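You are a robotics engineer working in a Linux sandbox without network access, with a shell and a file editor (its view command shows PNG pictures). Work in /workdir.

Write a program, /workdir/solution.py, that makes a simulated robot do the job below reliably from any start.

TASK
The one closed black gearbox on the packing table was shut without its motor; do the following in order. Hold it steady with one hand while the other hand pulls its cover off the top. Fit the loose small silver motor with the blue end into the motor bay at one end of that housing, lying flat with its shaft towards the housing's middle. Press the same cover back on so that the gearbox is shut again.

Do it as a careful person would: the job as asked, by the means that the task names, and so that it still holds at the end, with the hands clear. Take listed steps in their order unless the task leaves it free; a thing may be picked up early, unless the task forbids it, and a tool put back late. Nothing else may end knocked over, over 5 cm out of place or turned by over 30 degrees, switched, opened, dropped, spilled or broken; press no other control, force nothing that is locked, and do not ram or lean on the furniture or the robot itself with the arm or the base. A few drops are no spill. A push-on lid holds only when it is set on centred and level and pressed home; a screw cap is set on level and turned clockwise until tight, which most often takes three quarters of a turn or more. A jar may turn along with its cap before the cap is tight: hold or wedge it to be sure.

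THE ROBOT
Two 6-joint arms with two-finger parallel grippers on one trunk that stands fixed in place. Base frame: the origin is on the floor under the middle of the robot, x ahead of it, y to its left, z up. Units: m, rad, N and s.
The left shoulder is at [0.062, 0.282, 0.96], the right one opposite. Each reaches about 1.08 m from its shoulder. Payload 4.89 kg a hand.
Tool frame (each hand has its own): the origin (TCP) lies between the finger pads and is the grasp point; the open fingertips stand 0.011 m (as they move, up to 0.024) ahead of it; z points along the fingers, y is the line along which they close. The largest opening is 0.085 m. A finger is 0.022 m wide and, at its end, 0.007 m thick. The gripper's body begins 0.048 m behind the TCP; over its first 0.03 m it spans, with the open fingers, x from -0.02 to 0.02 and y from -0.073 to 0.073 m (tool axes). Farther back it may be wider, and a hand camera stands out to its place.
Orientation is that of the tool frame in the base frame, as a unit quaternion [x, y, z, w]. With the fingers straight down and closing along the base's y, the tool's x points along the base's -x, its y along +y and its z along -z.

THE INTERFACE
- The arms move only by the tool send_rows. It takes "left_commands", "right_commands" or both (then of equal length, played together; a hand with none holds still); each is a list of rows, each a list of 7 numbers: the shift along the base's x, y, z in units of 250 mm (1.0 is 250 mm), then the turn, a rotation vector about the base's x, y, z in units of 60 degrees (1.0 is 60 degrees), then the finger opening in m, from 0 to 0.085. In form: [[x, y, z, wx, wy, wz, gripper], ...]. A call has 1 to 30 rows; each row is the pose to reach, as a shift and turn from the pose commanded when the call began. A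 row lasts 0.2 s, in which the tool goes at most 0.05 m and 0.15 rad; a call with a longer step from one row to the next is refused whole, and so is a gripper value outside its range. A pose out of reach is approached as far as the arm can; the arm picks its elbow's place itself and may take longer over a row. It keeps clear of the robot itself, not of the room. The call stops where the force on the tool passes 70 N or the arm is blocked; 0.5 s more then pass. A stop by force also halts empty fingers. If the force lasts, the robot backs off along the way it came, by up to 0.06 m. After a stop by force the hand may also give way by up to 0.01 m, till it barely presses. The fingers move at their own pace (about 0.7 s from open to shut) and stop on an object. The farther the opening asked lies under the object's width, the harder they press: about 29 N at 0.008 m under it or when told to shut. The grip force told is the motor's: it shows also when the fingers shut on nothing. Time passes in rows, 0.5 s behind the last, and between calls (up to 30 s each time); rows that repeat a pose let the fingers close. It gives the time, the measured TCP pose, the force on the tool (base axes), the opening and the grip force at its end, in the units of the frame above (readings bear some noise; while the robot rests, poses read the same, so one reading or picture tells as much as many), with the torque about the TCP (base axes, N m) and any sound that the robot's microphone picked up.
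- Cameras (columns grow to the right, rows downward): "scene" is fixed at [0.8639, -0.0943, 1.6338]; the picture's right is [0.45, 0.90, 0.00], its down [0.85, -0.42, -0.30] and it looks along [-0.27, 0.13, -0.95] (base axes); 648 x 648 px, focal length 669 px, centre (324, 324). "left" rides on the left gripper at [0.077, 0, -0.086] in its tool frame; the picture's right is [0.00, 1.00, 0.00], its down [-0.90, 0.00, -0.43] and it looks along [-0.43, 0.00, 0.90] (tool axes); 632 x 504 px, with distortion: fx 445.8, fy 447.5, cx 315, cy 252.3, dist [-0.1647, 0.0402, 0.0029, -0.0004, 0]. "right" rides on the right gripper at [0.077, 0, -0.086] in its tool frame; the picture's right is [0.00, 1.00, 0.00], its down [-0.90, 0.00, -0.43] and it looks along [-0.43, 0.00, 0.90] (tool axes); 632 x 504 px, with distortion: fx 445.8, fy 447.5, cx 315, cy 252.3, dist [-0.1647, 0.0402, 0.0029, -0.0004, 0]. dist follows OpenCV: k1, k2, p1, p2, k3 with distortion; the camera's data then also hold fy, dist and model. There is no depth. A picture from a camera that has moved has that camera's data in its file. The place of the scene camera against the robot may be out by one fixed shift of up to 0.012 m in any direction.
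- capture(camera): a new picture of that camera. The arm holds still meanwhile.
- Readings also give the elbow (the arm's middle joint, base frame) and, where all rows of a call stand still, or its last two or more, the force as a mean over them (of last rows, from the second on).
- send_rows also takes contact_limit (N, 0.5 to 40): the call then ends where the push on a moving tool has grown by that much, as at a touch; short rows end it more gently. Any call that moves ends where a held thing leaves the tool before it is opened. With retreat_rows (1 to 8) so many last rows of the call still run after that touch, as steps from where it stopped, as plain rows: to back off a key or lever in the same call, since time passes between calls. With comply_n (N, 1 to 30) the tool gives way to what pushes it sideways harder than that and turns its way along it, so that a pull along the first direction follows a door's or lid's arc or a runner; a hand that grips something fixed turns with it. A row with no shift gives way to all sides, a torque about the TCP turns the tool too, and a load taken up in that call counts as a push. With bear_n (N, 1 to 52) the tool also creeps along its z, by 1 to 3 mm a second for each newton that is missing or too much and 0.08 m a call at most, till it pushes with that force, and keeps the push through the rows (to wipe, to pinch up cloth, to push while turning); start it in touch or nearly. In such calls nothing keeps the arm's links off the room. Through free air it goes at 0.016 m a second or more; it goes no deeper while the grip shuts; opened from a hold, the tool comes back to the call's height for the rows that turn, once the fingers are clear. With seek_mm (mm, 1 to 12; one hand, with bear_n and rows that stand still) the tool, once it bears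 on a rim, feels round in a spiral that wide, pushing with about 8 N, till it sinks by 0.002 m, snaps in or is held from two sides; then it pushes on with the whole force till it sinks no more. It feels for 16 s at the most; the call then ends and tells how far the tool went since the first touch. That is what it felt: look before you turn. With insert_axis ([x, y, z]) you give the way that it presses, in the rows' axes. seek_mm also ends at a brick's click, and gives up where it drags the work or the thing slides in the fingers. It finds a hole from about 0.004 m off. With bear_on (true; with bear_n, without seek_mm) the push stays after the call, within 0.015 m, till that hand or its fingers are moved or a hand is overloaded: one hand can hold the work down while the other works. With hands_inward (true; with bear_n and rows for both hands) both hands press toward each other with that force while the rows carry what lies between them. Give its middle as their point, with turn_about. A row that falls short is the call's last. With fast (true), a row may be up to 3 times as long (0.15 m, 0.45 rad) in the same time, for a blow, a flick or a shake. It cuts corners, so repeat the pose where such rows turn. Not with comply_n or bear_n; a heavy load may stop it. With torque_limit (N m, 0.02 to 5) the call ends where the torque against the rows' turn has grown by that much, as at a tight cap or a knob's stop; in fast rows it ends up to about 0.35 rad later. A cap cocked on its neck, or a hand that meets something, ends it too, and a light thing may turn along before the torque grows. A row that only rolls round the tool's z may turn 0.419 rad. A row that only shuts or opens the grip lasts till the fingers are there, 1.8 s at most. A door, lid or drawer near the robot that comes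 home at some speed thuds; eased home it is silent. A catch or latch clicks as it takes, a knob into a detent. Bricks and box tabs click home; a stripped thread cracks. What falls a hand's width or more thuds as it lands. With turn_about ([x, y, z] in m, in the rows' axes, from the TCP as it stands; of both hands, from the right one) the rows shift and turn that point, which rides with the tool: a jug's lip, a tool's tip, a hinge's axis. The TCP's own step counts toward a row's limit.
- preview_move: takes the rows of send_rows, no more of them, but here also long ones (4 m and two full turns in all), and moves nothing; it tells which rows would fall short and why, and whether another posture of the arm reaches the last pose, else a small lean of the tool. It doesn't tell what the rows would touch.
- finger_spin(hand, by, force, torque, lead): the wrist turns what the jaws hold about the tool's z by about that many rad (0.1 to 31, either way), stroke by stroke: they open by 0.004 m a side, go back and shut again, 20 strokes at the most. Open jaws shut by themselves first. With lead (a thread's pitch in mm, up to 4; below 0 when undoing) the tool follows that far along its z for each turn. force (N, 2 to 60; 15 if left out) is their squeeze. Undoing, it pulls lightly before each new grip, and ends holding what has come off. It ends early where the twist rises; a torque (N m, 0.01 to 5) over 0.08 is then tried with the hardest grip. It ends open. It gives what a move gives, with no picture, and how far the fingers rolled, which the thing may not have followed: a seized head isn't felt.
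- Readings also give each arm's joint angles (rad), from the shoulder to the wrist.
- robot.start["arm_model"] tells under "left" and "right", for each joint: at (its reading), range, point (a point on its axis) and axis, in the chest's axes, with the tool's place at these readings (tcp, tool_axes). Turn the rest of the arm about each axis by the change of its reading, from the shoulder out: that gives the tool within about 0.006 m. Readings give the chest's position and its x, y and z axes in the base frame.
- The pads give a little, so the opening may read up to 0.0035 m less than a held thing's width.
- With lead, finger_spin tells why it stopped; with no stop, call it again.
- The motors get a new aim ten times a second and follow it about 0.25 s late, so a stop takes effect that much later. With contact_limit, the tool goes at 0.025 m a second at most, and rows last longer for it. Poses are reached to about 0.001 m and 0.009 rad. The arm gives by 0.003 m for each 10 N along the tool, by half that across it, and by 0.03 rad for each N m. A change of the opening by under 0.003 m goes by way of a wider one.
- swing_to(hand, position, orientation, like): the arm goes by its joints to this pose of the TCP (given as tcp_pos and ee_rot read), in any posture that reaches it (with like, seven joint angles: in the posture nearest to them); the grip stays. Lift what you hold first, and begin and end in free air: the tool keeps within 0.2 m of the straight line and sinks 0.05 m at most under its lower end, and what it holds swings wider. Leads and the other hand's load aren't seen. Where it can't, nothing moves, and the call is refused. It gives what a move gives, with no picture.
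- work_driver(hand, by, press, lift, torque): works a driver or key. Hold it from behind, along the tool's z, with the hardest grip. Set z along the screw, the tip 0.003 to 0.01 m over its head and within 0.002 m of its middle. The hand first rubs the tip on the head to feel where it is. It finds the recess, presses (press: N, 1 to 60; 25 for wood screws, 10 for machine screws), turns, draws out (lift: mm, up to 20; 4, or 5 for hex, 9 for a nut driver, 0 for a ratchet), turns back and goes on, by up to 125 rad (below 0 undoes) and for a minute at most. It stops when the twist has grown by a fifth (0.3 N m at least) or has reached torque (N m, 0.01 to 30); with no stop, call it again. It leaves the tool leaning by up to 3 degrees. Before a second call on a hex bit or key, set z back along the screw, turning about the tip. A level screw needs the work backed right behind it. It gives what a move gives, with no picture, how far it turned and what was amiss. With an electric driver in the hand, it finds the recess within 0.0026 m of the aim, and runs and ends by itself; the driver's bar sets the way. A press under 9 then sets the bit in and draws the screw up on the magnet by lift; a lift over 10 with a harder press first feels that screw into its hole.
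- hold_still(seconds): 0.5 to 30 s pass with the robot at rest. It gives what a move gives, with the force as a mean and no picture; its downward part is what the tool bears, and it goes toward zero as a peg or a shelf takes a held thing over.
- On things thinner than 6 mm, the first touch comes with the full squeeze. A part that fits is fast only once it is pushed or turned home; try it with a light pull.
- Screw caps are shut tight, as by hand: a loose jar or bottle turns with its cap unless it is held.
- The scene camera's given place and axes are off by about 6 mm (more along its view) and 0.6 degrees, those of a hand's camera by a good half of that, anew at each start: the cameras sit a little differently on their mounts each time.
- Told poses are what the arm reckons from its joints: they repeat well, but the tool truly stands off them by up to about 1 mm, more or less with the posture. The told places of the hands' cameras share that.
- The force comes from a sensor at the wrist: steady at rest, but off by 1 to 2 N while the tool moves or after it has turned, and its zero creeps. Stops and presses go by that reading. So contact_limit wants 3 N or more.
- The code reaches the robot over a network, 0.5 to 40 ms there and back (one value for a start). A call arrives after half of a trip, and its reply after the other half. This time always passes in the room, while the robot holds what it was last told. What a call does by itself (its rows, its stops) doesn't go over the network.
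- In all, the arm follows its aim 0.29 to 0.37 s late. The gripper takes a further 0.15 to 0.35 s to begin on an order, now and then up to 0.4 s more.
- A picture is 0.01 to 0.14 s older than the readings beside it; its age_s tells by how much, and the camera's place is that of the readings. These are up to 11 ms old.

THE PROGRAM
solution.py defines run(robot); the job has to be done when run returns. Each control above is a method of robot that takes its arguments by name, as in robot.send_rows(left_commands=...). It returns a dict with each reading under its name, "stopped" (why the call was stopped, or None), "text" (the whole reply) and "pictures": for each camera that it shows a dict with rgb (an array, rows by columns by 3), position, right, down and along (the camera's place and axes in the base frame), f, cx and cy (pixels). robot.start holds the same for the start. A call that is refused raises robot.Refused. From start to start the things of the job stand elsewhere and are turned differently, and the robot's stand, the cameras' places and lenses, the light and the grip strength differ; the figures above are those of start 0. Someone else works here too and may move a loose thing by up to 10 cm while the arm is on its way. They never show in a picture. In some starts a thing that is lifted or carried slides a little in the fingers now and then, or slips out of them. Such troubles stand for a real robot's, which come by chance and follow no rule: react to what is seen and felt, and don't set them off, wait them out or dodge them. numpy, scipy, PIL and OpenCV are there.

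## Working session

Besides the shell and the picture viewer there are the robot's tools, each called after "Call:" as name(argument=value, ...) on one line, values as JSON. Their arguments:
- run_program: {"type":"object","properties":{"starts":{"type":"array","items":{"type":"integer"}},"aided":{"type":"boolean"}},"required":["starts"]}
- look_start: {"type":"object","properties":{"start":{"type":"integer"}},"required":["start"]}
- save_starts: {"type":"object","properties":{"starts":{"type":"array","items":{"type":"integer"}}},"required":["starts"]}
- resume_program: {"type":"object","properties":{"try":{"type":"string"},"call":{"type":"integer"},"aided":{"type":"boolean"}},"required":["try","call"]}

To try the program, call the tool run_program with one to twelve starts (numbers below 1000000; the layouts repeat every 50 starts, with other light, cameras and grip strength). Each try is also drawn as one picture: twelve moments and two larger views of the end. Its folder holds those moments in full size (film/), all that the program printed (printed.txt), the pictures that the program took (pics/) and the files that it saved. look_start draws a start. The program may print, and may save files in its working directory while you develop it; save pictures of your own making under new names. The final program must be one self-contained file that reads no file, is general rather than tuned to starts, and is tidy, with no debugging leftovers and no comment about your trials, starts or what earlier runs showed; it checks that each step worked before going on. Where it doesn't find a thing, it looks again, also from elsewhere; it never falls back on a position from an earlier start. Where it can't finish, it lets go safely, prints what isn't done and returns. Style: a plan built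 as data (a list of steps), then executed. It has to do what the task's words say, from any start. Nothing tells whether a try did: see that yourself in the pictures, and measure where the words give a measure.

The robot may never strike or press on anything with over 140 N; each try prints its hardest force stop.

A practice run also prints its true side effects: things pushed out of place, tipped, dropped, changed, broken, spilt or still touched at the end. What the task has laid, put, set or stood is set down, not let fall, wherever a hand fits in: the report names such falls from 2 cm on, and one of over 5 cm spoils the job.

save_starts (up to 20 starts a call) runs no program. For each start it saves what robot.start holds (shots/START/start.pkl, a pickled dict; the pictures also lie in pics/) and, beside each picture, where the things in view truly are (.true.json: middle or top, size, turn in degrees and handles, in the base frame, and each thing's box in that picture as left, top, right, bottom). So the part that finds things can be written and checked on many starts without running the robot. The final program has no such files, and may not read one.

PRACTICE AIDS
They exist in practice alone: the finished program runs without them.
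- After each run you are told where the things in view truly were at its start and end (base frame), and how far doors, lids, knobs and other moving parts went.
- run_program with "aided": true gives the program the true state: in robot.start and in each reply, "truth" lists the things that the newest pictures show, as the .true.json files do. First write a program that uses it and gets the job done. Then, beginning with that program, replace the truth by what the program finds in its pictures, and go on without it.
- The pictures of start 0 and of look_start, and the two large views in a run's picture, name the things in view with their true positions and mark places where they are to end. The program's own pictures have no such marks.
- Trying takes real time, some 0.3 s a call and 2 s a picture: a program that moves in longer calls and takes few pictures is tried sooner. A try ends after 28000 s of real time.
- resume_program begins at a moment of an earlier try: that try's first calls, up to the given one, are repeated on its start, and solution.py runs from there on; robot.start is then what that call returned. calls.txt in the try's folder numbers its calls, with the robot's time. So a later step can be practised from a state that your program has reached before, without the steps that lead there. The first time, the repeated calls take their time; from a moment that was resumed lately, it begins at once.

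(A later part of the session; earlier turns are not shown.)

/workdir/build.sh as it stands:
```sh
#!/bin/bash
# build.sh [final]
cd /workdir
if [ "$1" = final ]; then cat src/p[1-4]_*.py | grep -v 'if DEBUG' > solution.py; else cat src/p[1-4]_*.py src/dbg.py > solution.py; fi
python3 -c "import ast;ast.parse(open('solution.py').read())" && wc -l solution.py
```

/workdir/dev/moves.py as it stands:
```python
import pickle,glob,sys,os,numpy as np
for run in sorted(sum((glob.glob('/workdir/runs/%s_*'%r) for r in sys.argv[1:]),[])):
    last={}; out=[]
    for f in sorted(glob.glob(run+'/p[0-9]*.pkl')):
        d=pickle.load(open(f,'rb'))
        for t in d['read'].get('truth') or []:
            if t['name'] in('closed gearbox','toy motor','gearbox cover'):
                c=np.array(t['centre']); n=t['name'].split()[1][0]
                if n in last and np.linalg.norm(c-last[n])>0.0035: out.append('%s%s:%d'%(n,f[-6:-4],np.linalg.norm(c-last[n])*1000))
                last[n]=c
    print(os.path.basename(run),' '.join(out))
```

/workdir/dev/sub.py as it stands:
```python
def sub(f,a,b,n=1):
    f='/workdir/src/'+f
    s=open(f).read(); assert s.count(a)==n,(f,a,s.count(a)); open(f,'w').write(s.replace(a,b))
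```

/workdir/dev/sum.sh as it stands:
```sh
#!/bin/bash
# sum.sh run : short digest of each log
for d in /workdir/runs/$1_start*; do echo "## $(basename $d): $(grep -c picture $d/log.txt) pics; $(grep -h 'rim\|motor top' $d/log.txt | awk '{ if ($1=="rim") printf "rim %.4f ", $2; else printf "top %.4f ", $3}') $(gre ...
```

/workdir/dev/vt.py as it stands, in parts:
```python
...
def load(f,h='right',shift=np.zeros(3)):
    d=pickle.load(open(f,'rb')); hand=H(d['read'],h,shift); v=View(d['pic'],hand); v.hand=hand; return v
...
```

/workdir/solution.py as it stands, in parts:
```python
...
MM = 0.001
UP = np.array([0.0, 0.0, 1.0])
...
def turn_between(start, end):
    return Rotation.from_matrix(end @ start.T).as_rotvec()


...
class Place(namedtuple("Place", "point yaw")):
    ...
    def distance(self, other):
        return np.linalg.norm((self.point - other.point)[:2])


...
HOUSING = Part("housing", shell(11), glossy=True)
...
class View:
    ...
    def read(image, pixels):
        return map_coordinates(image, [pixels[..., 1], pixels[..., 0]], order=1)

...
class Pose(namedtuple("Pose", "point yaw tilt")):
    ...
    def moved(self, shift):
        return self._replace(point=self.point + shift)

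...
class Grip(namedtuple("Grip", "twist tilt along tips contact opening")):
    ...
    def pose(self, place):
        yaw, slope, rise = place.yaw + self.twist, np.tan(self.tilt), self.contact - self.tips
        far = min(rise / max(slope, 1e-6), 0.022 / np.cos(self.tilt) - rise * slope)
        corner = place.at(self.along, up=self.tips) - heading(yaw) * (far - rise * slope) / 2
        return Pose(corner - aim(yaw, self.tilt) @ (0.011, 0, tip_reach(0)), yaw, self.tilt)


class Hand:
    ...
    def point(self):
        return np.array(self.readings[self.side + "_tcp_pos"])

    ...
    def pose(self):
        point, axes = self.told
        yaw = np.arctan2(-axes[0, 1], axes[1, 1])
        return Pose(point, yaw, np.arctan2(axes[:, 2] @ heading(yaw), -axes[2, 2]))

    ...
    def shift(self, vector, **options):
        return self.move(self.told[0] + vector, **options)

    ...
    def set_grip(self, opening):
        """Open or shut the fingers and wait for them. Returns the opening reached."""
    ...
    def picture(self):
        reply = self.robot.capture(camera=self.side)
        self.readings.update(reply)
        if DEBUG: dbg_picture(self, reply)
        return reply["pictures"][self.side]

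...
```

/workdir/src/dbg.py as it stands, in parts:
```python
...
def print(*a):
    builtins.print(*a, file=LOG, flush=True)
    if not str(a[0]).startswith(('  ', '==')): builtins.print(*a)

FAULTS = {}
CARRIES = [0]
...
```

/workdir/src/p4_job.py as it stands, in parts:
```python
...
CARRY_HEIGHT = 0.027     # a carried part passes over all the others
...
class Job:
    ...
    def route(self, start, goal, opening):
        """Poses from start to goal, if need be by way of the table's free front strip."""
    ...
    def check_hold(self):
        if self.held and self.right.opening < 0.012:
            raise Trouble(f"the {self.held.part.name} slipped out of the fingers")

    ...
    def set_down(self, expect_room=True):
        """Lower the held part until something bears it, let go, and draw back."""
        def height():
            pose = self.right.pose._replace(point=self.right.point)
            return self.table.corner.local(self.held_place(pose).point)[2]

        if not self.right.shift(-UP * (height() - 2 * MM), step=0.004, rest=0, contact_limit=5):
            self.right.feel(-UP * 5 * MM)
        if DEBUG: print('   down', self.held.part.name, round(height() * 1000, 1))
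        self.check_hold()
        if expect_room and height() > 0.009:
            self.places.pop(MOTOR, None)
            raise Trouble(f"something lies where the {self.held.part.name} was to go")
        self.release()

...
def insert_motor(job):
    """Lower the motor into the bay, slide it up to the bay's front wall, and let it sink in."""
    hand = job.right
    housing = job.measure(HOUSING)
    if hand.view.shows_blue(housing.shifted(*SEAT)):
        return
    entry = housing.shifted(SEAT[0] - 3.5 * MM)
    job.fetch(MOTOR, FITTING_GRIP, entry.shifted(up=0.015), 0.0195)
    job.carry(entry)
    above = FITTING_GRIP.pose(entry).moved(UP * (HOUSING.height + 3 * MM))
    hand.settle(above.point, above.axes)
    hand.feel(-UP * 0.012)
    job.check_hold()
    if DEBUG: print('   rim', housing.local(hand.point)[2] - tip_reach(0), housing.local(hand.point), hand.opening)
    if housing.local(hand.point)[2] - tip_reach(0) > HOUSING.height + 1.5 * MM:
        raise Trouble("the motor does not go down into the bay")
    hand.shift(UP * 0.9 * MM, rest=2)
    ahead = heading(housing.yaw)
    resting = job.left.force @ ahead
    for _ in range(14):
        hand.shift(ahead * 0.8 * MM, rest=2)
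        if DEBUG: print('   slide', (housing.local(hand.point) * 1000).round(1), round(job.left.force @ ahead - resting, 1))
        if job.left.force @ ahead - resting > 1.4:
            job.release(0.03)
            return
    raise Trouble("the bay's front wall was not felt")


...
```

Call:
run_program(starts=[115,152,203,254], aided=true)

```text
start 115: the program ran to its end; ended at 253 s after 157 calls; force stops 0; side effects: none; picture: runs/022_start115/film.png
truly, at the start (base frame, m): closed gearbox middle [0.711, -0.004, 0.765], turned 45.0 degrees; toy motor middle [0.604, 0.263, 0.768], turned -130.0 degrees; motor bay top [0.683, -0.031, 0.762], turned 45.0 degrees; top left spares cabinet drawer middle [0.896, 0.183, 1.008], slid to 0.0 (shut 0.0, open 0.125); second left spares cabinet drawer middle [0.896, 0.183, 0.935], slid to 0.0 (shut 0.0, open 0.125); third left spares cabinet drawer middle [0.896, 0.183, 0.862], slid to 0.0 (shut 0.0, open 0.125); bottom left spares cabinet drawer middle [0.896, 0.183, 0.789], slid to 0.0 (shut 0.0, open 0.125); gearbox cover middle [0.711, -0.004, 0.776], turned 45.0 degrees; second second spares cabinet drawer middle [0.965, 0.114, 0.935], slid to 0.0 (shut 0.0, open 0.125); third second spares cabinet drawer middle [0.965, 0.114, 0.862], slid to 0.0 (shut 0.0, open 0.125); bottom second spares cabinet drawer middle [0.965, 0.114, 0.789], slid to 0.0 (shut 0.0, open 0.125)
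truly, at the end (base frame, m): closed gearbox middle [0.715, -0.001, 0.765], turned 45.0 degrees; toy motor middle [0.689, -0.027, 0.77], turned 45.0 degrees; motor bay top [0.688, -0.028, 0.762], turned 45.0 degrees; gearbox cover middle [0.715, -0.001, 0.776], turned 45.0 degrees; second left spares cabinet drawer middle [0.896, 0.183, 0.935], slid to 0.0 (shut 0.0, open 0.125); third left spares cabinet drawer middle [0.896, 0.183, 0.862], slid to 0.0 (shut 0.0, open 0.125); top left spares cabinet drawer middle [0.896, 0.183, 1.008], slid to 0.0 (shut 0.0, open 0.125); second second spares cabinet drawer middle [0.965, 0.114, 0.935], slid to 0.0 (shut 0.0, open 0.125); third second spares cabinet drawer middle [0.965, 0.114, 0.862], slid to 0.0 (shut 0.0, open 0.125); bottom left spares cabinet drawer middle [0.896, 0.183, 0.789], slid to 0.0 (shut 0.0, open 0.125); bottom second spares cabinet drawer middle [0.965, 0.114, 0.789], slid to 0.0 (shut 0.0, open 0.125); second third spares cabinet drawer middle [1.033, 0.046, 0.935], slid to 0.0 (shut 0.0, open 0.125); third third spares cabinet drawer middle [1.033, 0.046, 0.862], slid to 0.0 (shut 0.0, open 0.125); bottom third spares cabinet drawer middle [1.033, 0.046, 0.789], slid to 0.0 (shut 0.0, open 0.125); third right spares cabinet drawer middle [1.102, -0.023, 0.862], slid to 0.0 (shut 0.0, open 0.125); bottom right spares cabinet drawer middle [1.102, -0.023, 0.789], slid to 0.0 (shut 0.0, open 0.125)
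truly, parts that move: top left spares cabinet drawer slides from 0 (shut) to 125 (open) mm: 0 at the start, 0 to 0 on the way, 0 at the end; second left spares cabinet drawer slides from 0 (shut) to 125 (open) mm: 0 at the start, 0 to 0 on the way, 0 at the end; third left spares cabinet drawer slides from 0 (shut) to 125 (open) mm: 0 at the start, 0 to 0 on the way, 0 at the end; bottom left spares cabinet drawer slides from 0 (shut) to 125 (open) mm: 0 at the start, 0 to 0 on the way, 0 at the end; second second spares cabinet drawer slides from 0 (shut) to 125 (open) mm: 0 at the start, 0 to 0 on the way, 0 at the end; third second spares cabinet drawer slides from 0 (shut) to 125 (open) mm: 0 at the start, 0 to 0 on the way, 0 at the end; bottom second spares cabinet drawer slides from 0 (shut) to 125 (open) mm: 0 at the start, 0 to 0 on the way, 0 at the end; second third spares cabinet drawer slides from 0 (shut) to 125 (open) mm: 0 at the start, 0 to 0 on the way, 0 at the end
The motor is fitted and the gearbox is shut.

start 152: the program ran to its end; ended at 221 s after 148 calls; force stops 0; side effects: none; picture: runs/022_start152/film.png
truly, at the start (base frame, m): closed gearbox middle [0.788, -0.131, 0.765], turned 45.0 degrees; toy motor middle [0.645, -0.013, 0.768], turned 82.0 degrees; motor bay top [0.76, -0.159, 0.762], turned 45.0 degrees; second left spares cabinet drawer middle [0.931, 0.148, 0.935], slid to 0.0 (shut 0.0, open 0.125); third left spares cabinet drawer middle [0.931, 0.148, 0.862], slid to 0.0 (shut 0.0, open 0.125); bottom left spares cabinet drawer middle [0.931, 0.148, 0.789], slid to 0.0 (shut 0.0, open 0.125); third second spares cabinet drawer middle [1.0, 0.079, 0.862], slid to 0.0 (shut 0.0, open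 0.125); bottom second spares cabinet drawer middle [1.0, 0.079, 0.789], slid to 0.0 (shut 0.0, open 0.125); gearbox cover middle [0.788, -0.131, 0.776], turned 45.0 degrees
truly, at the end (base frame, m): closed gearbox middle [0.786, -0.131, 0.765], turned 45.0 degrees; toy motor middle [0.758, -0.158, 0.77], turned 45.0 degrees; motor bay top [0.758, -0.159, 0.762], turned 45.0 degrees; gearbox cover middle [0.786, -0.131, 0.776], turned 45.0 degrees; second second spares cabinet drawer middle [1.0, 0.079, 0.935], slid to 0.0 (shut 0.0, open 0.125); third second spares cabinet drawer middle [1.0, 0.079, 0.862], slid to 0.0 (shut 0.0, open 0.125); toothed rack middle [1.04, -0.019, 0.775], turned -29.0 degrees; second left spares cabinet drawer middle [0.931, 0.148, 0.935], slid to 0.0 (shut 0.0, open 0.125); third left spares cabinet drawer middle [0.931, 0.148, 0.862], slid to 0.0 (shut 0.0, open 0.125); third third spares cabinet drawer middle [1.069, 0.011, 0.862], slid to 0.0 (shut 0.0, open 0.125); bottom second spares cabinet drawer middle [1.0, 0.079, 0.789], slid to 0.0 (shut 0.0, open 0.125); bottom left spares cabinet drawer middle [0.931, 0.148, 0.789], slid to 0.0 (shut 0.0, open 0.125); bottom third spares cabinet drawer middle [1.069, 0.011, 0.789], slid to 0.0 (shut 0.0, open 0.125); bottom right spares cabinet drawer middle [1.137, -0.058, 0.789], slid to 0.0 (shut 0.0, open 0.125)
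truly, parts that move: second left spares cabinet drawer slides from 0 (shut) to 125 (open) mm: 0 at the start, 0 to 0 on the way, 0 at the end; third left spares cabinet drawer slides from 0 (shut) to 125 (open) mm: 0 at the start, 0 to 0 on the way, 0 at the end; bottom left spares cabinet drawer slides from 0 (shut) to 125 (open) mm: 0 at the start, 0 to 0 on the way, 0 at the end; third second spares cabinet drawer slides from 0 (shut) to 125 (open) mm: 0 at the start, 0 to 0 on the way, 0 at the end; bottom second spares cabinet drawer slides from 0 (shut) to 125 (open) mm: 0 at the start, 0 to 0 on the way, 0 at the end; second second spares cabinet drawer slides from 0 (shut) to 125 (open) mm: 0 at the start, 0 to 0 on the way, 0 at the end; third third spares cabinet drawer slides from 0 (shut) to 125 (open) mm: 0 at the start, 0 to 0 on the way, 0 at the end; bottom third spares cabinet drawer slides from 0 (shut) to 125 (open) mm: 0 at the start, 0 to 0 on the way, 0 at the end
The motor is fitted and the gearbox is shut.

start 203: the program ran to its end; ended at 260 s after 169 calls; force stops 0; side effects: none; picture: runs/022_start203/film.png
truly, at the start (base frame, m): closed gearbox middle [0.842, -0.134, 0.765], turned 45.0 degrees; toy motor middle [0.759, -0.052, 0.768], turned -163.0 degrees; motor bay top [0.814, -0.161, 0.762], turned 45.0 degrees; second left spares cabinet drawer middle [0.896, 0.183, 0.935], slid to 0.0 (shut 0.0, open 0.125); third left spares cabinet drawer middle [0.896, 0.183, 0.862], slid to 0.0 (shut 0.0, open 0.125); gearbox cover middle [0.842, -0.134, 0.776], turned 45.0 degrees; top second spares cabinet drawer middle [0.965, 0.115, 1.008], slid to 0.0 (shut 0.0, open 0.125); second second spares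 cabinet drawer middle [0.965, 0.115, 0.935], slid to 0.0 (shut 0.0, open 0.125); bottom left spares cabinet drawer middle [0.896, 0.183, 0.789], slid to 0.0 (shut 0.0, open 0.125)
truly, at the end (base frame, m): closed gearbox middle [0.843, -0.13, 0.765], turned 45.0 degrees; toy motor middle [0.817, -0.157, 0.77], turned 44.0 degrees; motor bay top [0.815, -0.158, 0.762], turned 45.0 degrees; gearbox cover middle [0.843, -0.13, 0.776], turned 45.0 degrees; second third spares cabinet drawer middle [1.033, 0.046, 0.935], slid to 0.0 (shut 0.0, open 0.125); toothed rack middle [1.005, 0.016, 0.775], turned -29.0 degrees; third third spares cabinet drawer middle [1.033, 0.046, 0.862], slid to 0.0 (shut 0.0, open 0.125); top third spares cabinet drawer middle [1.033, 0.046, 1.008], slid to 0.0 (shut 0.0, open 0.125); second second spares cabinet drawer middle [0.965, 0.115, 0.935], slid to 0.0 (shut 0.0, open 0.125); third second spares cabinet drawer middle [0.965, 0.115, 0.862], slid to 0.0 (shut 0.0, open 0.125); top second spares cabinet drawer middle [0.965, 0.115, 1.008], slid to 0.0 (shut 0.0, open 0.125); third right spares cabinet drawer middle [1.102, -0.023, 0.862], slid to 0.0 (shut 0.0, open 0.125); bottom third spares cabinet drawer middle [1.033, 0.046, 0.789], slid to 0.0 (shut 0.0, open 0.125); toothed rack middle [1.033, 0.039, 0.775], turned -52.0 degrees; bottom second spares cabinet drawer middle [0.965, 0.115, 0.789], slid to 0.0 (shut 0.0, open 0.125); bottom right spares cabinet drawer middle [1.102, -0.023, 0.789], slid to 0.0 (shut 0.0, open 0.125)
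truly, parts that move: second left spares cabinet drawer slides from 0 (shut) to 125 (open) mm: 0 at the start, 0 to 0 on the way, 0 at the end; third left spares cabinet drawer slides from 0 (shut) to 125 (open) mm: 0 at the start, 0 to 0 on the way, 0 at the end; top second spares cabinet drawer slides from 0 (shut) to 125 (open) mm: 0 at the start, 0 to 0 on the way, 0 at the end; second second spares cabinet drawer slides from 0 (shut) to 125 (open) mm: 0 at the start, 0 to 0 on the way, 0 at the end; bottom left spares cabinet drawer slides from 0 (shut) to 125 (open) mm: 0 at the start, 0 to 0 on the way, 0 at the end; top left spares cabinet drawer slides from 0 (shut) to 125 (open) mm: 0 at the start, 0 to 0 on the way, 0 at the end; third second spares cabinet drawer slides from 0 (shut) to 125 (open) mm: 0 at the start, 0 to 0 on the way, 0 at the end; bottom second spares cabinet drawer slides from 0 (shut) to 125 (open) mm: 0 at the start, 0 to 0 on the way, 0 at the end
Could not pull the cover off: the cover slipped out of the fingers.
The motor is fitted and the gearbox is shut.

start 254: the program ran to its end; ended at 247 s after 153 calls; force stops 0; side effects: none; picture: runs/022_start254/film.png
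truly, at the start (base frame, m): closed gearbox middle [0.887, -0.18, 0.765], turned 45.0 degrees; toy motor middle [0.832, -0.099, 0.768], turned -26.0 degrees; motor bay top [0.86, -0.207, 0.762], turned 45.0 degrees; top left spares cabinet drawer middle [0.896, 0.183, 1.008], slid to 0.0 (shut 0.0, open 0.125); second left spares cabinet drawer middle [0.896, 0.183, 0.935], slid to 0.0 (shut 0.0, open 0.125); third left spares cabinet drawer middle [0.896, 0.183, 0.862], slid to 0.0 (shut 0.0, open 0.125); top second spares cabinet drawer middle [0.965, 0.115, 1.008], slid to 0.0 (shut 0.0, open 0.125); second second spares cabinet drawer middle [0.965, 0.115, 0.935], slid to 0.0 (shut 0.0, open 0.125)
truly, at the end (base frame, m): closed gearbox middle [0.889, -0.176, 0.765], turned 45.0 degrees; toy motor middle [0.863, -0.203, 0.77], turned 45.0 degrees; motor bay top [0.862, -0.204, 0.762], turned 45.0 degrees; gearbox cover middle [0.889, -0.176, 0.776], turned 45.0 degrees; second right spares cabinet drawer middle [1.102, -0.023, 0.935], slid to 0.0 (shut 0.0, open 0.125); toothed rack middle [1.005, 0.016, 0.775], turned -29.0 degrees; second third spares cabinet drawer middle [1.033, 0.046, 0.935], slid to 0.0 (shut 0.0, open 0.125); third right spares cabinet drawer middle [1.102, -0.023, 0.862], slid to 0.0 (shut 0.0, open 0.125); third third spares cabinet drawer middle [1.033, 0.046, 0.862], slid to 0.0 (shut 0.0, open 0.125); top right spares cabinet drawer middle [1.102, -0.023, 1.008], slid to 0.0 (shut 0.0, open 0.125); top third spares cabinet drawer middle [1.033, 0.046, 1.008], slid to 0.0 (shut 0.0, open 0.125); bottom right spares cabinet drawer middle [1.102, -0.023, 0.789], slid to 0.0 (shut 0.0, open 0.125); bottom third spares cabinet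 drawer middle [1.033, 0.046, 0.789], slid to 0.0 (shut 0.0, open 0.125); toothed rack middle [1.033, 0.039, 0.775], turned -52.0 degrees; second second spares cabinet drawer middle [0.965, 0.115, 0.935], slid to 0.0 (shut 0.0, open 0.125); third second spares cabinet drawer middle [0.965, 0.115, 0.862], slid to 0.0 (shut 0.0, open 0.125)
truly, parts that move: top left spares cabinet drawer slides from 0 (shut) to 125 (open) mm: 0 at the start, 0 to 0 on the way, 0 at the end; second left spares cabinet drawer slides from 0 (shut) to 125 (open) mm: 0 at the start, 0 to 0 on the way, 0 at the end; third left spares cabinet drawer slides from 0 (shut) to 125 (open) mm: 0 at the start, 0 to 0 on the way, 0 at the end; top second spares cabinet drawer slides from 0 (shut) to 125 (open) mm: 0 at the start, 0 to 0 on the way, 0 at the end; second second spares cabinet drawer slides from 0 (shut) to 125 (open) mm: 0 at the start, 0 to 0 on the way, 0 at the end; bottom left spares cabinet drawer slides from 0 (shut) to 125 (open) mm: 0 at the start, 0 to 0 on the way, 0 at the end; third second spares cabinet drawer slides from 0 (shut) to 125 (open) mm: 0 at the start, 0 to 0 on the way, 0 at the end; bottom second spares cabinet drawer slides from 0 (shut) to 125 (open) mm: 0 at the start, 0 to 0 on the way, 0 at the end
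The motor is fitted and the gearbox is shut.
```

```bash
cd /workdir && dev/sum.sh 022; grep -h 'held\|down\|open?\|press ' runs/022*/log.txt | grep -v '==' | cut -c1-120; sed -n '/== pull the cover/,/== put the motor/p' runs/022_start203/log.txt | cut -c1-260; python3 dev/moves.py 022
```

```text
## 022_start115: 22 pics; rim 0.0124 top 0.0172  p0.0  t4.6  6 grasps
## 022_start152: 20 pics; rim 0.0113 top 0.0172  p0.0  t5.0  5 grasps
## 022_start203: 23 pics; rim 0.0108 top 0.0169  p0.0 p1.2  t-0.8 t3.8  6 grasps
Could not pull the cover off: the cover slipped out of the fingers.
   >> 104.8 right stopped in row 1 (right hand): the held thing left the tool; the commanded pose is now the measured one [0.53   0.2041 0.8123] 0.0
## 022_start254: 20 pics; rim 0.0114 top 0.0173  p0.0  t3.7  5 grasps
   down motor -0.9
   down gearbox 0.3
   open? 0.5894308943089431 1.0
   down cover 0.1
   held [-0.1  0.2  0.3 -0.7 -0. ] 1.0
   press 0.0 [0.6 0.2 0.2] [-0.4 -2.5 12.9]
   down gearbox 0.1
   down gearbox 2.3
   open? 0.5925925925925926 1.0
   down cover -0.6
   held [ 0.3 -0.1 -0.  -0.9 -0.1] 1.0
   press 0.0 [ 0.7  0.1 -0. ] [-2.7 -3.  12.6]
   down gearbox 0.4
   down gearbox 2.8
   open? 0.5909090909090909 1.0
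   >> 104.8 right stopped in row 1 (right hand): the held thing left the tool; the commanded pose is now the measured on
   open? 1.0 0.5823293172690763
   down motor -0.7
   held [-0.1  0.1  0.5 -0.3 -0.4] 1.0
   press 0.0 [0.7 0.7 2.6] [-3.3 -3.4 18.3]
   held [-0.6 -0.1  0.8  2.2 -0.4] 1.0
   press 1.2 [ 0.9 -0.5  0.4] [-0.9 -4.3 14.5]
   down gearbox 6.9
   down gearbox -0.2
   open? 0.5899581589958159 1.0
   down cover -0.1
   held [-0.2 -0.5  0.2 -0.1  0.2] 1.0
   press 0.0 [ 0.  -0.3  0.2] [-3.2 -4.9 13.5]
   down gearbox 0.0
== pull the cover off 89.3
   picture 11 91.7
   open? 0.5909090909090909 1.0
   grasp cover [0.    0.    0.038 0.002 0.006 0.045] 0.02 err [-0.0001 -0.0001 -0.0002]
   >> 102.7 right heard: pop [0.5434 0.2843 0.8164] 0.02
   pull [ 0.1 -0.4 -0.3] [-0.7 -0.1 -0.6] 0.02 0.02
   carry 2 cover
Could not pull the cover off: the cover slipped out of the fingers.
== clear the work site 104.1
   >> 104.8 right stopped in row 1 (right hand): the held thing left the tool; the commanded pose is now the measured one [0.53   0.2041 0.8123] 0.0
== bring the gearbox to the holding hand 108.1
== hold the housing 108.1
== pull the cover off 108.1
   picture 12 111.2
   open? 1.0 0.5823293172690763
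== put the motor into its bay 111.2
022_start115 m08:179 g10:293 c10:293 c14:81 m17:149 c20:77 c21:21 g22:292 m22:270 c22:292
022_start152 g08:398 c08:398 c12:81 m15:208 c18:78 c19:20 g20:397 m20:375 c20:397
022_start203 g08:476 c08:476 c12:75 m15:172 m17:153 c20:72 c22:21 g23:473 m23:446 c23:473
022_start254 g08:539 c08:539 c12:81 m15:404 c18:77 c19:22 g20:538 m20:508 c20:538
```

```bash
cd /workdir && sed -n '/== put the motor/,/== press the cover/p' runs/022_start115/log.txt | cut -c1-160; echo; sed -n '/== bring/,$p' runs/022_start203/log.txt | grep -v 'cand\|slide' | cut -c1-150; python3 - <<'E'
import pickle,glob
for f in sorted(glob.glob('/workdir/runs/022_start203/p[12]*.pkl')):
    d=pickle.load(open(f,'rb'))
    print(f[-6:-4],[(t['name'][-5:],t['centre'],t['yaw'],t['tilt']) for t in d['read']['truth'] if t['name'] in('gearbox cover',)])
E
```

```text
== put the motor into its bay 150.4
   picture 15 152.4
   measure housing 1.0
   place housing [0.5702 0.2546 0.7594] 135.2 err [0.2 0.9] 0.2 tilt 0 z 0.766
   picture 16 156.5
   cand motor [0.6707 0.0929 0.7594] 134.0 like 1.04 1.14 match 0.72 share 1.00 True
   place motor [0.6707 0.0929 0.7594] 134.0 err [0.9 1. ] -1.0 tilt 0 z 0.768
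   grasp motor [0.    0.    0.002 0.006 0.008 0.04 ] 0.0195 err [0.0001 0.0004 0.    ]
   carry 4 motor
   >> 173.3 right stopped in row 12 (right hand): CONTACT's lin [0.6009 0.224  0.7955] 0.0192
   rim 0.012399999999999911 [-0.0433  0.      0.0361] 0.0192
   slide [-42.6  -0.4  36.8] -0.1
   slide [-40.9  -0.3  36.7] -0.3
   slide [-40.9  -0.3  36.7] -0.1
   slide [-39.8  -0.1  37. ] -0.4
   slide [-39.1  -0.7  36.7] 0.6
   slide [-38.8  -0.1  36.8] 1.4
== seat the motor 185.8
   picture 17 187.3
   measure housing 1.0
   place housing [0.5702 0.2546 0.7594] 135.0 err [1.  0.1] -0.0 tilt 0 z 0.766
   >> 195.1 right stopped in row 11 (right hand): CONTACT's lin [0.5995 0.2254 0.8003] 0.0
   motor top 0.017199999999999938
== press the cover back on 196.2

== bring the gearbox to the holding hand 51.2
   picture 7 56.1
   place gearbox [ 0.8407 -0.1325  0.7603] 44.9 err [0.2 2. ] -0.1 tilt 0 z 0.765
   grasp gearbox [ 0.     0.    -0.01   0.003  0.012  0.05 ] 0.0259 err [-0.0001  0.0002  0.    ]
   carry 1 gearbox
   >> 75.0 right stopped in row 4 (right hand): CONTACT's line [0.5766 0.2504 0.7898] 0.0259
   down gearbox 2.8
   picture 8 78.5
   place gearbox [0.5722 0.2552 0.7603] 134.5 err [-2.8 -0.3] -0.5 tilt 0 z 0.765
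== hold the housing 78.5
   picture 9 80.3
   measure gearbox 0.94
   place gearbox [0.5698 0.2575 0.7603] 134.6 err [ 0.5 -0.2] -0.4 tilt 0 z 0.765
   picture 10 81.4
   measure gearbox 0.98
   place gearbox [0.57   0.2573 0.7603] 134.5 err [ 0.2 -0.2] -0.5 tilt 0 z 0.765
== pull the cover off 89.3
   picture 11 91.7
   open? 0.5909090909090909 1.0
   grasp cover [0.    0.    0.038 0.002 0.006 0.045] 0.02 err [-0.0001 -0.0001 -0.0002]
   >> 102.7 right heard: pop [0.5434 0.2843 0.8164] 0.02
   pull [ 0.1 -0.4 -0.3] [-0.7 -0.1 -0.6] 0.02 0.02
   carry 2 cover
Could not pull the cover off: the cover slipped out of the fingers.
== clear the work site 104.1
   >> 104.8 right stopped in row 1 (right hand): the held thing left the tool; the commanded pose is now the measured one [0.53   0.2041 0.8123] 0.0
== bring the gearbox to the holding hand 108.1
== hold the housing 108.1
== pull the cover off 108.1
   picture 12 111.2
   open? 1.0 0.5823293172690763
== put the motor into its bay 111.2
   picture 13 112.5
   measure housing 1.0
   place housing [0.57   0.2575 0.7603] 134.5 err [ 0.4 -0.4] -0.5 tilt 0 z 0.766
   picture 14 118.7
   place motor [ 0.7624 -0.0485  0.7603] 196.9 err [-0.  -2.4] -0.1 tilt 0 z 0.768
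   grasp motor [-3.142  0.     0.     0.002  0.008  0.038] 0.0192 err [0.0004 0.0001 0.0005]
   carry 3 motor
   >> 139.3 right stopped in row 6 (right hand): CONTACT's line [0.6766 0.0959 0.7853] 0.0192
   down motor -0.7
   picture 15 142.5
   place motor [0.6766 0.0982 0.7603] 135.3 err [ 2.6 -2. ] 0.3 tilt 0 z 0.768
   picture 16 151.3
   place motor [0.6766 0.0965 0.7603] 135.0 err [ 1.4 -0.8] 0.0 tilt 0 z 0.768
   grasp motor [0.    0.    0.002 0.006 0.008 0.04 ] 0.0196 err [0.0003 0.     0.0002]
   carry 4 motor
   >> 168.9 right stopped in row 13 (right hand): CONTACT's lin [0.6007 0.2264 0.7948] 0.0196
   rim 0.010799999999999976 [-0.0437 -0.0001  0.0345] 0.0196
== seat the motor 180.8
   picture 17 182.2
   measure housing 1.0
   place housing [0.5702 0.2575 0.7603] 134.6 err [ 0.3 -0.5] -0.4 tilt 0 z 0.766
   >> 189.8 right stopped in row 12 (right hand): CONTACT's lin [0.599  0.2279 0.8009] 0.0
   motor top 0.016899999999999964
== press the cover back on 190.8
   picture 18 192.2
   measure housing 1.0
   place housing [0.5702 0.2577 0.7603] 134.7 err [ 0.3 -0.7] -0.3 tilt 0 z 0.766
   picture 19 196.0
   place cover [0.5578 0.184  0.7603] 137.7 err [ 0.8 -0.6] -0.3 tilt 0 z 0.765
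   grasp cover [0.    0.    0.    0.002 0.006 0.047] 0.0259 err [0.0003 0.0003 0.0003]
   carry 5 cover
   picture 20 206.5
   held [-0.1  0.1  0.5 -0.3 -0.4] 1.0
   press 0.0 [0.7 0.7 2.6] [-3.3 -3.4 18.3]
   tug -0.8 [-0.5 -0.4  1.1]
   carry 6 cover
   picture 21 214.5
   held [-0.6 -0.1  0.8  2.2 -0.4] 1.0
   >> 222.4 right heard: snap [0.5705 0.2578 0.7961] 0.0259
   press 1.2 [ 0.9 -0.5  0.4] [-0.9 -4.3 14.5]
   tug 3.8000000000000003 [ 1.2 -0.5 -4.2]
== put the gearbox back 228.4
   picture 22 234.2
   place gearbox [0.5726 0.2554 0.7603] 134.7 err [-3.  -0.7] -0.3 tilt 0 z 0.765
   grasp gearbox [ 0.     0.    -0.01   0.003  0.012  0.05 ] 0.0259 err [-0.0002 -0.0001 -0.0008]
   carry 7 gearbox
   >> 254.3 right stopped in row 7 (right hand): CONTACT's line [ 0.834  -0.1392  0.7939] 0.0259
   down gearbox 6.9
   picture 23 257.7
   place gearbox [ 0.8421 -0.1286  0.7603] 44.7 err [0.3 1.6] -0.3 tilt 0 z 0.765
== withdraw the hand 257.7
The motor is fitted and the gearbox is shut.
10 [('cover', [0.57, 0.257, 0.776], 135.0, 0)]
11 [('cover', [0.57, 0.257, 0.776], 134.0, 0)]
12 [('cover', [0.558, 0.183, 0.765], 138.0, 0)]
13 [('cover', [0.558, 0.183, 0.765], 138.0, 0)]
14 [('cover', [0.558, 0.183, 0.765], 138.0, 0)]
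15 [('cover', [0.558, 0.183, 0.765], 138.0, 0)]
16 [('cover', [0.558, 0.183, 0.765], 138.0, 0)]
17 [('cover', [0.558, 0.183, 0.765], 138.0, 0)]
18 [('cover', [0.558, 0.183, 0.765], 138.0, 0)]
19 [('cover', [0.558, 0.183, 0.765], 138.0, 0)]
20 [('cover', [0.581, 0.246, 0.792], 135.0, 0)]
21 [('cover', [0.581, 0.247, 0.792], 135.0, 2)]
22 [('cover', [0.57, 0.257, 0.776], 135.0, 0)]
23 [('cover', [0.843, -0.13, 0.776], 45.0, 0)]
```

```bash
cd /workdir && python3 - <<'E'
import sys; sys.path.insert(0,'dev')
from sub import sub
f='p4_job.py'
sub(f,"> HOUSING.height + 1.5 * MM:\n        raise","> HOUSING.height + 2.5 * MM:\n        raise")
sub(f,"        if expect_room and height() > 0.009:","        if expect_room and not self.motor_fitted and height() > 0.012:")
s=open('src/dbg.py').read()
s=s[:s.index('FAULTS = {}')]+'''CHAOS = {}
RNG = [None]
def dbg_truth(job, tag):
    job.right.picture()
    print('   TRUTH', tag, [(t['name'][-5:], t['centre'], t['yaw'], t['tilt'], t['foot_top_z']) for t in job.right.readings.get('truth') or [] if t['name'] in ('toy motor', 'gearbox cover', 'closed gearbox')])
def dbg_fault(job, target):
    name = job.held.part.name
    print('   carry', name)
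    if RNG[0] is None: RNG[0] = np.random.default_rng(int(job.table.corner.point[0] * 1e9) % 100000)
    near = job.clamped and target.distance(job.places[HOUSING]) < 0.05
    key = name + ('_near' if near else '')
    if CHAOS.get(key, 0) <= 0 or RNG[0].random() < 0.2: return
    CHAOS[key] -= 1
    hand = job.right
    goal = job.held.grip.pose(target).moved(UP * CARRY_HEIGHT)
    poses = job.route(hand.pose, goal, hand.grip)
    poses += poses[-1:] * 3
    k = len(poses) - int(RNG[0].integers(4, 8)) if near else int(RNG[0].integers(0, len(poses) - 3))
    poses, k = poses[:30], max(0, min(k, 27))
    rows = [[*((p.point - hand.told[0]) / 0.25), *(turn_between(hand.told[1], p.axes) / (np.pi / 3)), 0.0 if i < k else 0.04] for i, p in enumerate(poses)]
    hand.readings.update(hand.robot.send_rows(right_commands=rows))
    hand.told = (hand.point, hand.axes)
    hand.shift(UP * 0.02); hand.set_grip(0.0)
    dbg_truth(job, 'dropped %s row %d of %d' % (key, k, len(poses)))
    job.check_hold()
'''
open('src/dbg.py','w').write(s)
E
./build.sh; echo "CHAOS = dict(motor_near=2, motor=1, cover=1, cover_near=1, gearbox=1)" >> solution.py; sed -i "s/grep -h '^Could/grep -h 'TRUTH\\\\|^Could/; s/cut -c1-200/cut -c1-270/" dev/sum.sh
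```

```text
1345 solution.py
```

Call:
run_program(starts=[105,156,207,259], aided=true)

```text
start 105: the program ran to its end; ended at 524 s after 308 calls; force stops 0; side effects: housing shut was pushed out of place; picture: runs/023_start105/film.png
truly, at the start (base frame, m): closed gearbox middle [0.95, -0.171, 0.765], turned 45.0 degrees; toy motor middle [0.916, 0.006, 0.768], turned -70.0 degrees; motor bay top [0.922, -0.199, 0.762], turned 45.0 degrees; gearbox cover middle [0.95, -0.171, 0.776], turned 45.0 degrees; top left spares cabinet drawer middle [0.967, 0.183, 1.008], slid to 0.0 (shut 0.0, open 0.125); second left spares cabinet drawer middle [0.967, 0.183, 0.935], slid to 0.0 (shut 0.0, open 0.125); third left spares cabinet drawer middle [0.967, 0.183, 0.862], slid to 0.0 (shut 0.0, open 0.125)
truly, at the end (base frame, m): closed gearbox middle [0.612, 0.229, 0.765], turned 135.0 degrees; toy motor middle [0.673, 0.167, 0.776], turned 150.0 degrees; motor bay top [0.639, 0.201, 0.762], turned 135.0 degrees; gearbox cover middle [0.6, 0.149, 0.765], turned 135.0 degrees; top left spares cabinet drawer middle [0.967, 0.183, 1.008], slid to 0.0 (shut 0.0, open 0.125); second left spares cabinet drawer middle [0.967, 0.183, 0.935], slid to 0.0 (shut 0.0, open 0.125); third left spares cabinet drawer middle [0.967, 0.183, 0.862], slid to 0.0 (shut 0.0, open 0.125); top second spares cabinet drawer middle [1.035, 0.115, 1.008], slid to 0.0 (shut 0.0, open 0.125); second second spares cabinet drawer middle [1.035, 0.115, 0.935], slid to 0.0 (shut 0.0, open 0.125); bottom left spares cabinet drawer middle [0.967, 0.183, 0.789], slid to 0.0 (shut 0.0, open 0.125); third second spares cabinet drawer middle [1.035, 0.115, 0.862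], slid to 0.0 (shut 0.0, open 0.125)
truly, parts that move: top left spares cabinet drawer slides from 0 (shut) to 125 (open) mm: 0 at the start, 0 to 0 on the way, 0 at the end; second left spares cabinet drawer slides from 0 (shut) to 125 (open) mm: 0 at the start, 0 to 0 on the way, 0 at the end; third left spares cabinet drawer slides from 0 (shut) to 125 (open) mm: 0 at the start, 0 to 0 on the way, 0 at the end; bottom left spares cabinet drawer slides from 0 (shut) to 125 (open) mm: 0 at the start, 0 to 0 on the way, 0 at the end; second second spares cabinet drawer slides from 0 (shut) to 125 (open) mm: 0 at the start, 0 to 0 on the way, 0 at the end; top second spares cabinet drawer slides from 0 (shut) to 125 (open) mm: 0 at the start, 0 to 0 on the way, 0 at the end; third second spares cabinet drawer slides from 0 (shut) to 125 (open) mm: 0 at the start, 0 to 0 on the way, 0 at the end; bottom second spares cabinet drawer slides from 0 (shut) to 125 (open) mm: 0 at the start, 0 to 0 on the way, 0 at the end
Could not pull the cover off: the cover slipped out of the fingers.
Could not put the motor into its bay: the motor slipped out of the fingers.
Could not put the motor into its bay: the motor slipped out of the fingers.
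Could not put the motor into its bay: the motor slipped out of the fingers.
Could not put the motor into its bay: the motor slipped out of the fingers.
Could not pull the cover off: the fingers did not close on the cover as they should.
Could not clear the work site: the motor is nowhere to be seen.
Could not clear the work site: the motor is nowhere to be seen.
Could not clear the work site: the motor is nowhere to be seen.
Could not clear the work site: the motor is nowhere to be seen.
Could not clear the work site: the motor is nowhere to be seen.
Could not clear the work site: the motor is nowhere to be seen.
Not done: clear the work site, bring the gearbox to the holding hand, hold the housing, pull the cover off, put the motor into its bay, seat the motor, press the cover back on, put the gearbox back, withdraw the hand.

start 156: the program ran to its end; ended at 356 s after 252 calls; force stops 0; side effects: none; picture: runs/023_start156/film.png
truly, at the start (base frame, m): closed gearbox middle [0.835, -0.057, 0.765], turned 45.0 degrees; toy motor middle [0.651, 0.013, 0.768], turned 8.0 degrees; motor bay top [0.808, -0.084, 0.762], turned 45.0 degrees; second left spares cabinet drawer middle [0.896, 0.254, 0.935], slid to 0.0 (shut 0.0, open 0.125); third left spares cabinet drawer middle [0.896, 0.254, 0.862], slid to 0.0 (shut 0.0, open 0.125); bottom left spares cabinet drawer middle [0.896, 0.254, 0.789], slid to 0.0 (shut 0.0, open 0.125); third second spares cabinet drawer middle [0.965, 0.185, 0.862], slid to 0.0 (shut 0.0, open 0.125); bottom second spares cabinet drawer middle [0.965, 0.185, 0.789], slid to 0.0 (shut 0.0, open 0.125); gearbox cover middle [0.835, -0.057, 0.776], turned 45.0 degrees
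truly, at the end (base frame, m): closed gearbox middle [0.836, -0.054, 0.765], turned 45.0 degrees; toy motor middle [0.809, -0.081, 0.77], turned 45.0 degrees; motor bay top [0.808, -0.081, 0.762], turned 45.0 degrees; gearbox cover middle [0.836, -0.054, 0.776], turned 45.0 degrees; second third spares cabinet drawer middle [1.033, 0.117, 0.935], slid to 0.0 (shut 0.0, open 0.125); toothed rack middle [1.005, 0.087, 0.775], turned -29.0 degrees; third third spares cabinet drawer middle [1.033, 0.117, 0.862], slid to 0.0 (shut 0.0, open 0.125); second second spares cabinet drawer middle [0.965, 0.185, 0.935], slid to 0.0 (shut 0.0, open 0.125); third second spares cabinet drawer middle [0.965, 0.185, 0.862], slid to 0.0 (shut 0.0, open 0.125); third right spares cabinet drawer middle [1.102, 0.048, 0.862], slid to 0.0 (shut 0.0, open 0.125); bottom third spares cabinet drawer middle [1.033, 0.117, 0.789], slid to 0.0 (shut 0.0, open 0.125); toothed rack middle [1.033, 0.11, 0.775], turned -52.0 degrees; bottom second spares cabinet drawer middle [0.965, 0.185, 0.789], slid to 0.0 (shut 0.0, open 0.125); bottom right spares cabinet drawer middle [1.102, 0.048, 0.789], slid to 0.0 (shut 0.0, open 0.125); second left spares cabinet drawer middle [0.896, 0.254, 0.935], slid to 0.0 (shut 0.0, open 0.125); third left spares cabinet drawer middle [0.896, 0.254, 0.862], slid to 0.0 (shut 0.0, open 0.125)
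truly, parts that move: second left spares cabinet drawer slides from 0 (shut) to 125 (open) mm: 0 at the start, 0 to 0 on the way, 0 at the end; third left spares cabinet drawer slides from 0 (shut) to 125 (open) mm: 0 at the start, 0 to 0 on the way, 0 at the end; bottom left spares cabinet drawer slides from 0 (shut) to 125 (open) mm: 0 at the start, 0 to 0 on the way, 0 at the end; third second spares cabinet drawer slides from 0 (shut) to 125 (open) mm: 0 at the start, 0 to 0 on the way, 0 at the end; bottom second spares cabinet drawer slides from 0 (shut) to 125 (open) mm: 0 at the start, 0 to 0 on the way, 0 at the end; top left spares cabinet drawer slides from 0 (shut) to 125 (open) mm: 0 at the start, 0 to 0 on the way, 0 at the end; second second spares cabinet drawer slides from 0 (shut) to 125 (open) mm: 0 at the start, 0 to 0 on the way, 0 at the end; second third spares cabinet drawer slides from 0 (shut) to 125 (open) mm: 0 at the start, 0 to 0 on the way, 0 at the end
Could not bring the gearbox to the holding hand: the gearbox slipped out of the fingers.
Could not pull the cover off: the cover slipped out of the fingers.
Could not put the motor into its bay: the motor slipped out of the fingers.
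Could not put the motor into its bay: the motor slipped out of the fingers.
Could not put the motor into its bay: the motor slipped out of the fingers.
The motor is fitted and the gearbox is shut.

start 207: the program ran to its end; ended at 383 s after 249 calls; force stops 0; side effects: housing shut was pushed out of place; picture: runs/023_start207/film.png
truly, at the start (base frame, m): closed gearbox middle [0.791, -0.013, 0.765], turned 45.0 degrees; toy motor middle [0.707, 0.225, 0.768], turned 175.0 degrees; motor bay top [0.763, -0.04, 0.762], turned 45.0 degrees; top left spares cabinet drawer middle [0.932, 0.218, 1.008], slid to 0.0 (shut 0.0, open 0.125); second left spares cabinet drawer middle [0.932, 0.218, 0.935], slid to 0.0 (shut 0.0, open 0.125); third left spares cabinet drawer middle [0.932, 0.218, 0.862], slid to 0.0 (shut 0.0, open 0.125); bottom left spares cabinet drawer middle [0.932, 0.218, 0.789], slid to 0.0 (shut 0.0, open 0.125); top second spares cabinet drawer middle [1.0, 0.149, 1.008], slid to 0.0 (shut 0.0, open 0.125); second second spares cabinet drawer middle [1.0, 0.149, 0.935], slid to 0.0 (shut 0.0, open 0.125); gearbox cover middle [0.791, -0.013, 0.776], turned 45.0 degrees; third second spares cabinet drawer middle [1.0, 0.149, 0.862], slid to 0.0 (shut 0.0, open 0.125); bottom second spares cabinet drawer middle [1.0, 0.149, 0.789], slid to 0.0 (shut 0.0, open 0.125)
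truly, at the end (base frame, m): closed gearbox middle [0.579, 0.264, 0.765], turned 135.0 degrees; toy motor middle [0.606, 0.238, 0.77], turned 134.0 degrees; motor bay top [0.607, 0.237, 0.762], turned 135.0 degrees; gearbox cover middle [0.572, 0.209, 0.765], turned 137.0 degrees; top left spares cabinet drawer middle [0.932, 0.218, 1.008], slid to 0.0 (shut 0.0, open 0.125); second left spares cabinet drawer middle [0.932, 0.218, 0.935], slid to 0.0 (shut 0.0, open 0.125); top second spares cabinet drawer middle [1.0, 0.149, 1.008], slid to 0.0 (shut 0.0, open 0.125); third left spares cabinet drawer middle [0.932, 0.218, 0.862], slid to 0.0 (shut 0.0, open 0.125); second second spares cabinet drawer middle [1.0, 0.149, 0.935], slid to 0.0 (shut 0.0, open 0.125); bottom left spares cabinet drawer middle [0.932, 0.218, 0.789], slid to 0.0 (shut 0.0, open 0.125); third second spares cabinet drawer middle [1.0, 0.149, 0.862], slid to 0.0 (shut 0.0, open 0.125)
truly, parts that move: top left spares cabinet drawer slides from 0 (shut) to 125 (open) mm: 0 at the start, 0 to 0 on the way, 0 at the end; second left spares cabinet drawer slides from 0 (shut) to 125 (open) mm: 0 at the start, 0 to 0 on the way, 0 at the end; third left spares cabinet drawer slides from 0 (shut) to 125 (open) mm: 0 at the start, 0 to 0 on the way, 0 at the end; bottom left spares cabinet drawer slides from 0 (shut) to 125 (open) mm: 0 at the start, 0 to 0 on the way, 0 at the end; top second spares cabinet drawer slides from 0 (shut) to 125 (open) mm: 0 at the start, 0 to 0 on the way, 0 at the end; second second spares cabinet drawer slides from 0 (shut) to 125 (open) mm: 0 at the start, 0 to 0 on the way, 0 at the end; third second spares cabinet drawer slides from 0 (shut) to 125 (open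) mm: 0 at the start, 0 to 0 on the way, 0 at the end; bottom second spares cabinet drawer slides from 0 (shut) to 125 (open) mm: 0 at the start, 0 to 0 on the way, 0 at the end
Could not clear the work site: the motor slipped out of the fingers.
Could not bring the gearbox to the holding hand: the gearbox slipped out of the fingers.
Could not pull the cover off: the cover slipped out of the fingers.
Could not press the cover back on: the cover cannot be gripped where it lies.
Could not press the cover back on: the cover cannot be gripped where it lies.
Could not press the cover back on: the cover cannot be gripped where it lies.
Could not press the cover back on: the cover cannot be gripped where it lies.
Could not press the cover back on: the cover cannot be gripped where it lies.
Could not press the cover back on: the cover cannot be gripped where it lies.
Not done: press the cover back on, put the gearbox back, withdraw the hand.

start 259: the program ran to its end; ended at 347 s after 239 calls; force stops 0; side effects: housing shut was pushed out of place; picture: runs/023_start259/film.png
truly, at the start (base frame, m): closed gearbox middle [0.723, -0.016, 0.765], turned 45.0 degrees; toy motor middle [0.673, 0.143, 0.768], turned 45.0 degrees; motor bay top [0.696, -0.044, 0.762], turned 45.0 degrees; top left spares cabinet drawer middle [0.896, 0.183, 1.008], slid to 0.0 (shut 0.0, open 0.125); second left spares cabinet drawer middle [0.896, 0.183, 0.935], slid to 0.0 (shut 0.0, open 0.125); gearbox cover middle [0.723, -0.016, 0.776], turned 45.0 degrees; third left spares cabinet drawer middle [0.896, 0.183, 0.862], slid to 0.0 (shut 0.0, open 0.125); bottom left spares cabinet drawer middle [0.896, 0.183, 0.789], slid to 0.0 (shut 0.0, open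 0.125); top second spares cabinet drawer middle [0.965, 0.114, 1.008], slid to 0.0 (shut 0.0, open 0.125); second second spares cabinet drawer middle [0.965, 0.114, 0.935], slid to 0.0 (shut 0.0, open 0.125)
truly, at the end (base frame, m): closed gearbox middle [0.572, 0.257, 0.765], turned 134.0 degrees; toy motor middle [0.597, 0.229, 0.77], turned 134.0 degrees; motor bay top [0.599, 0.229, 0.762], turned 134.0 degrees; gearbox cover middle [0.567, 0.202, 0.765], turned 134.0 degrees; top left spares cabinet drawer middle [0.896, 0.183, 1.008], slid to 0.0 (shut 0.0, open 0.125); second left spares cabinet drawer middle [0.896, 0.183, 0.935], slid to 0.0 (shut 0.0, open 0.125); third left spares cabinet drawer middle [0.896, 0.183, 0.862], slid to 0.0 (shut 0.0, open 0.125); bottom left spares cabinet drawer middle [0.896, 0.183, 0.789], slid to 0.0 (shut 0.0, open 0.125); second second spares cabinet drawer middle [0.965, 0.114, 0.935], slid to 0.0 (shut 0.0, open 0.125); third second spares cabinet drawer middle [0.965, 0.114, 0.862], slid to 0.0 (shut 0.0, open 0.125)
truly, parts that move: top left spares cabinet drawer slides from 0 (shut) to 125 (open) mm: 0 at the start, 0 to 0 on the way, 0 at the end; second left spares cabinet drawer slides from 0 (shut) to 125 (open) mm: 0 at the start, 0 to 0 on the way, 0 at the end; third left spares cabinet drawer slides from 0 (shut) to 125 (open) mm: 0 at the start, 0 to 0 on the way, 0 at the end; bottom left spares cabinet drawer slides from 0 (shut) to 125 (open) mm: 0 at the start, 0 to 0 on the way, 0 at the end; top second spares cabinet drawer slides from 0 (shut) to 125 (open) mm: 0 at the start, 0 to 0 on the way, 0 at the end; second second spares cabinet drawer slides from 0 (shut) to 125 (open) mm: 0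 at the start, 0 to 0 on the way, 0 at the end; third second spares cabinet drawer slides from 0 (shut) to 125 (open) mm: 0 at the start, 0 to 0 on the way, 0 at the end; bottom second spares cabinet drawer slides from 0 (shut) to 125 (open) mm: 0 at the start, 0 to 0 on the way, 0 at the end
Could not bring the gearbox to the holding hand: the gearbox slipped out of the fingers.
Could not press the cover back on: the cover slipped out of the fingers.
Could not press the cover back on: the cover cannot be gripped where it lies.
Could not press the cover back on: the cover cannot be gripped where it lies.
Could not press the cover back on: the cover cannot be gripped where it lies.
Could not press the cover back on: the cover cannot be gripped where it lies.
Could not press the cover back on: the cover cannot be gripped where it lies.
Not done: press the cover back on, put the gearbox back, withdraw the hand.
```

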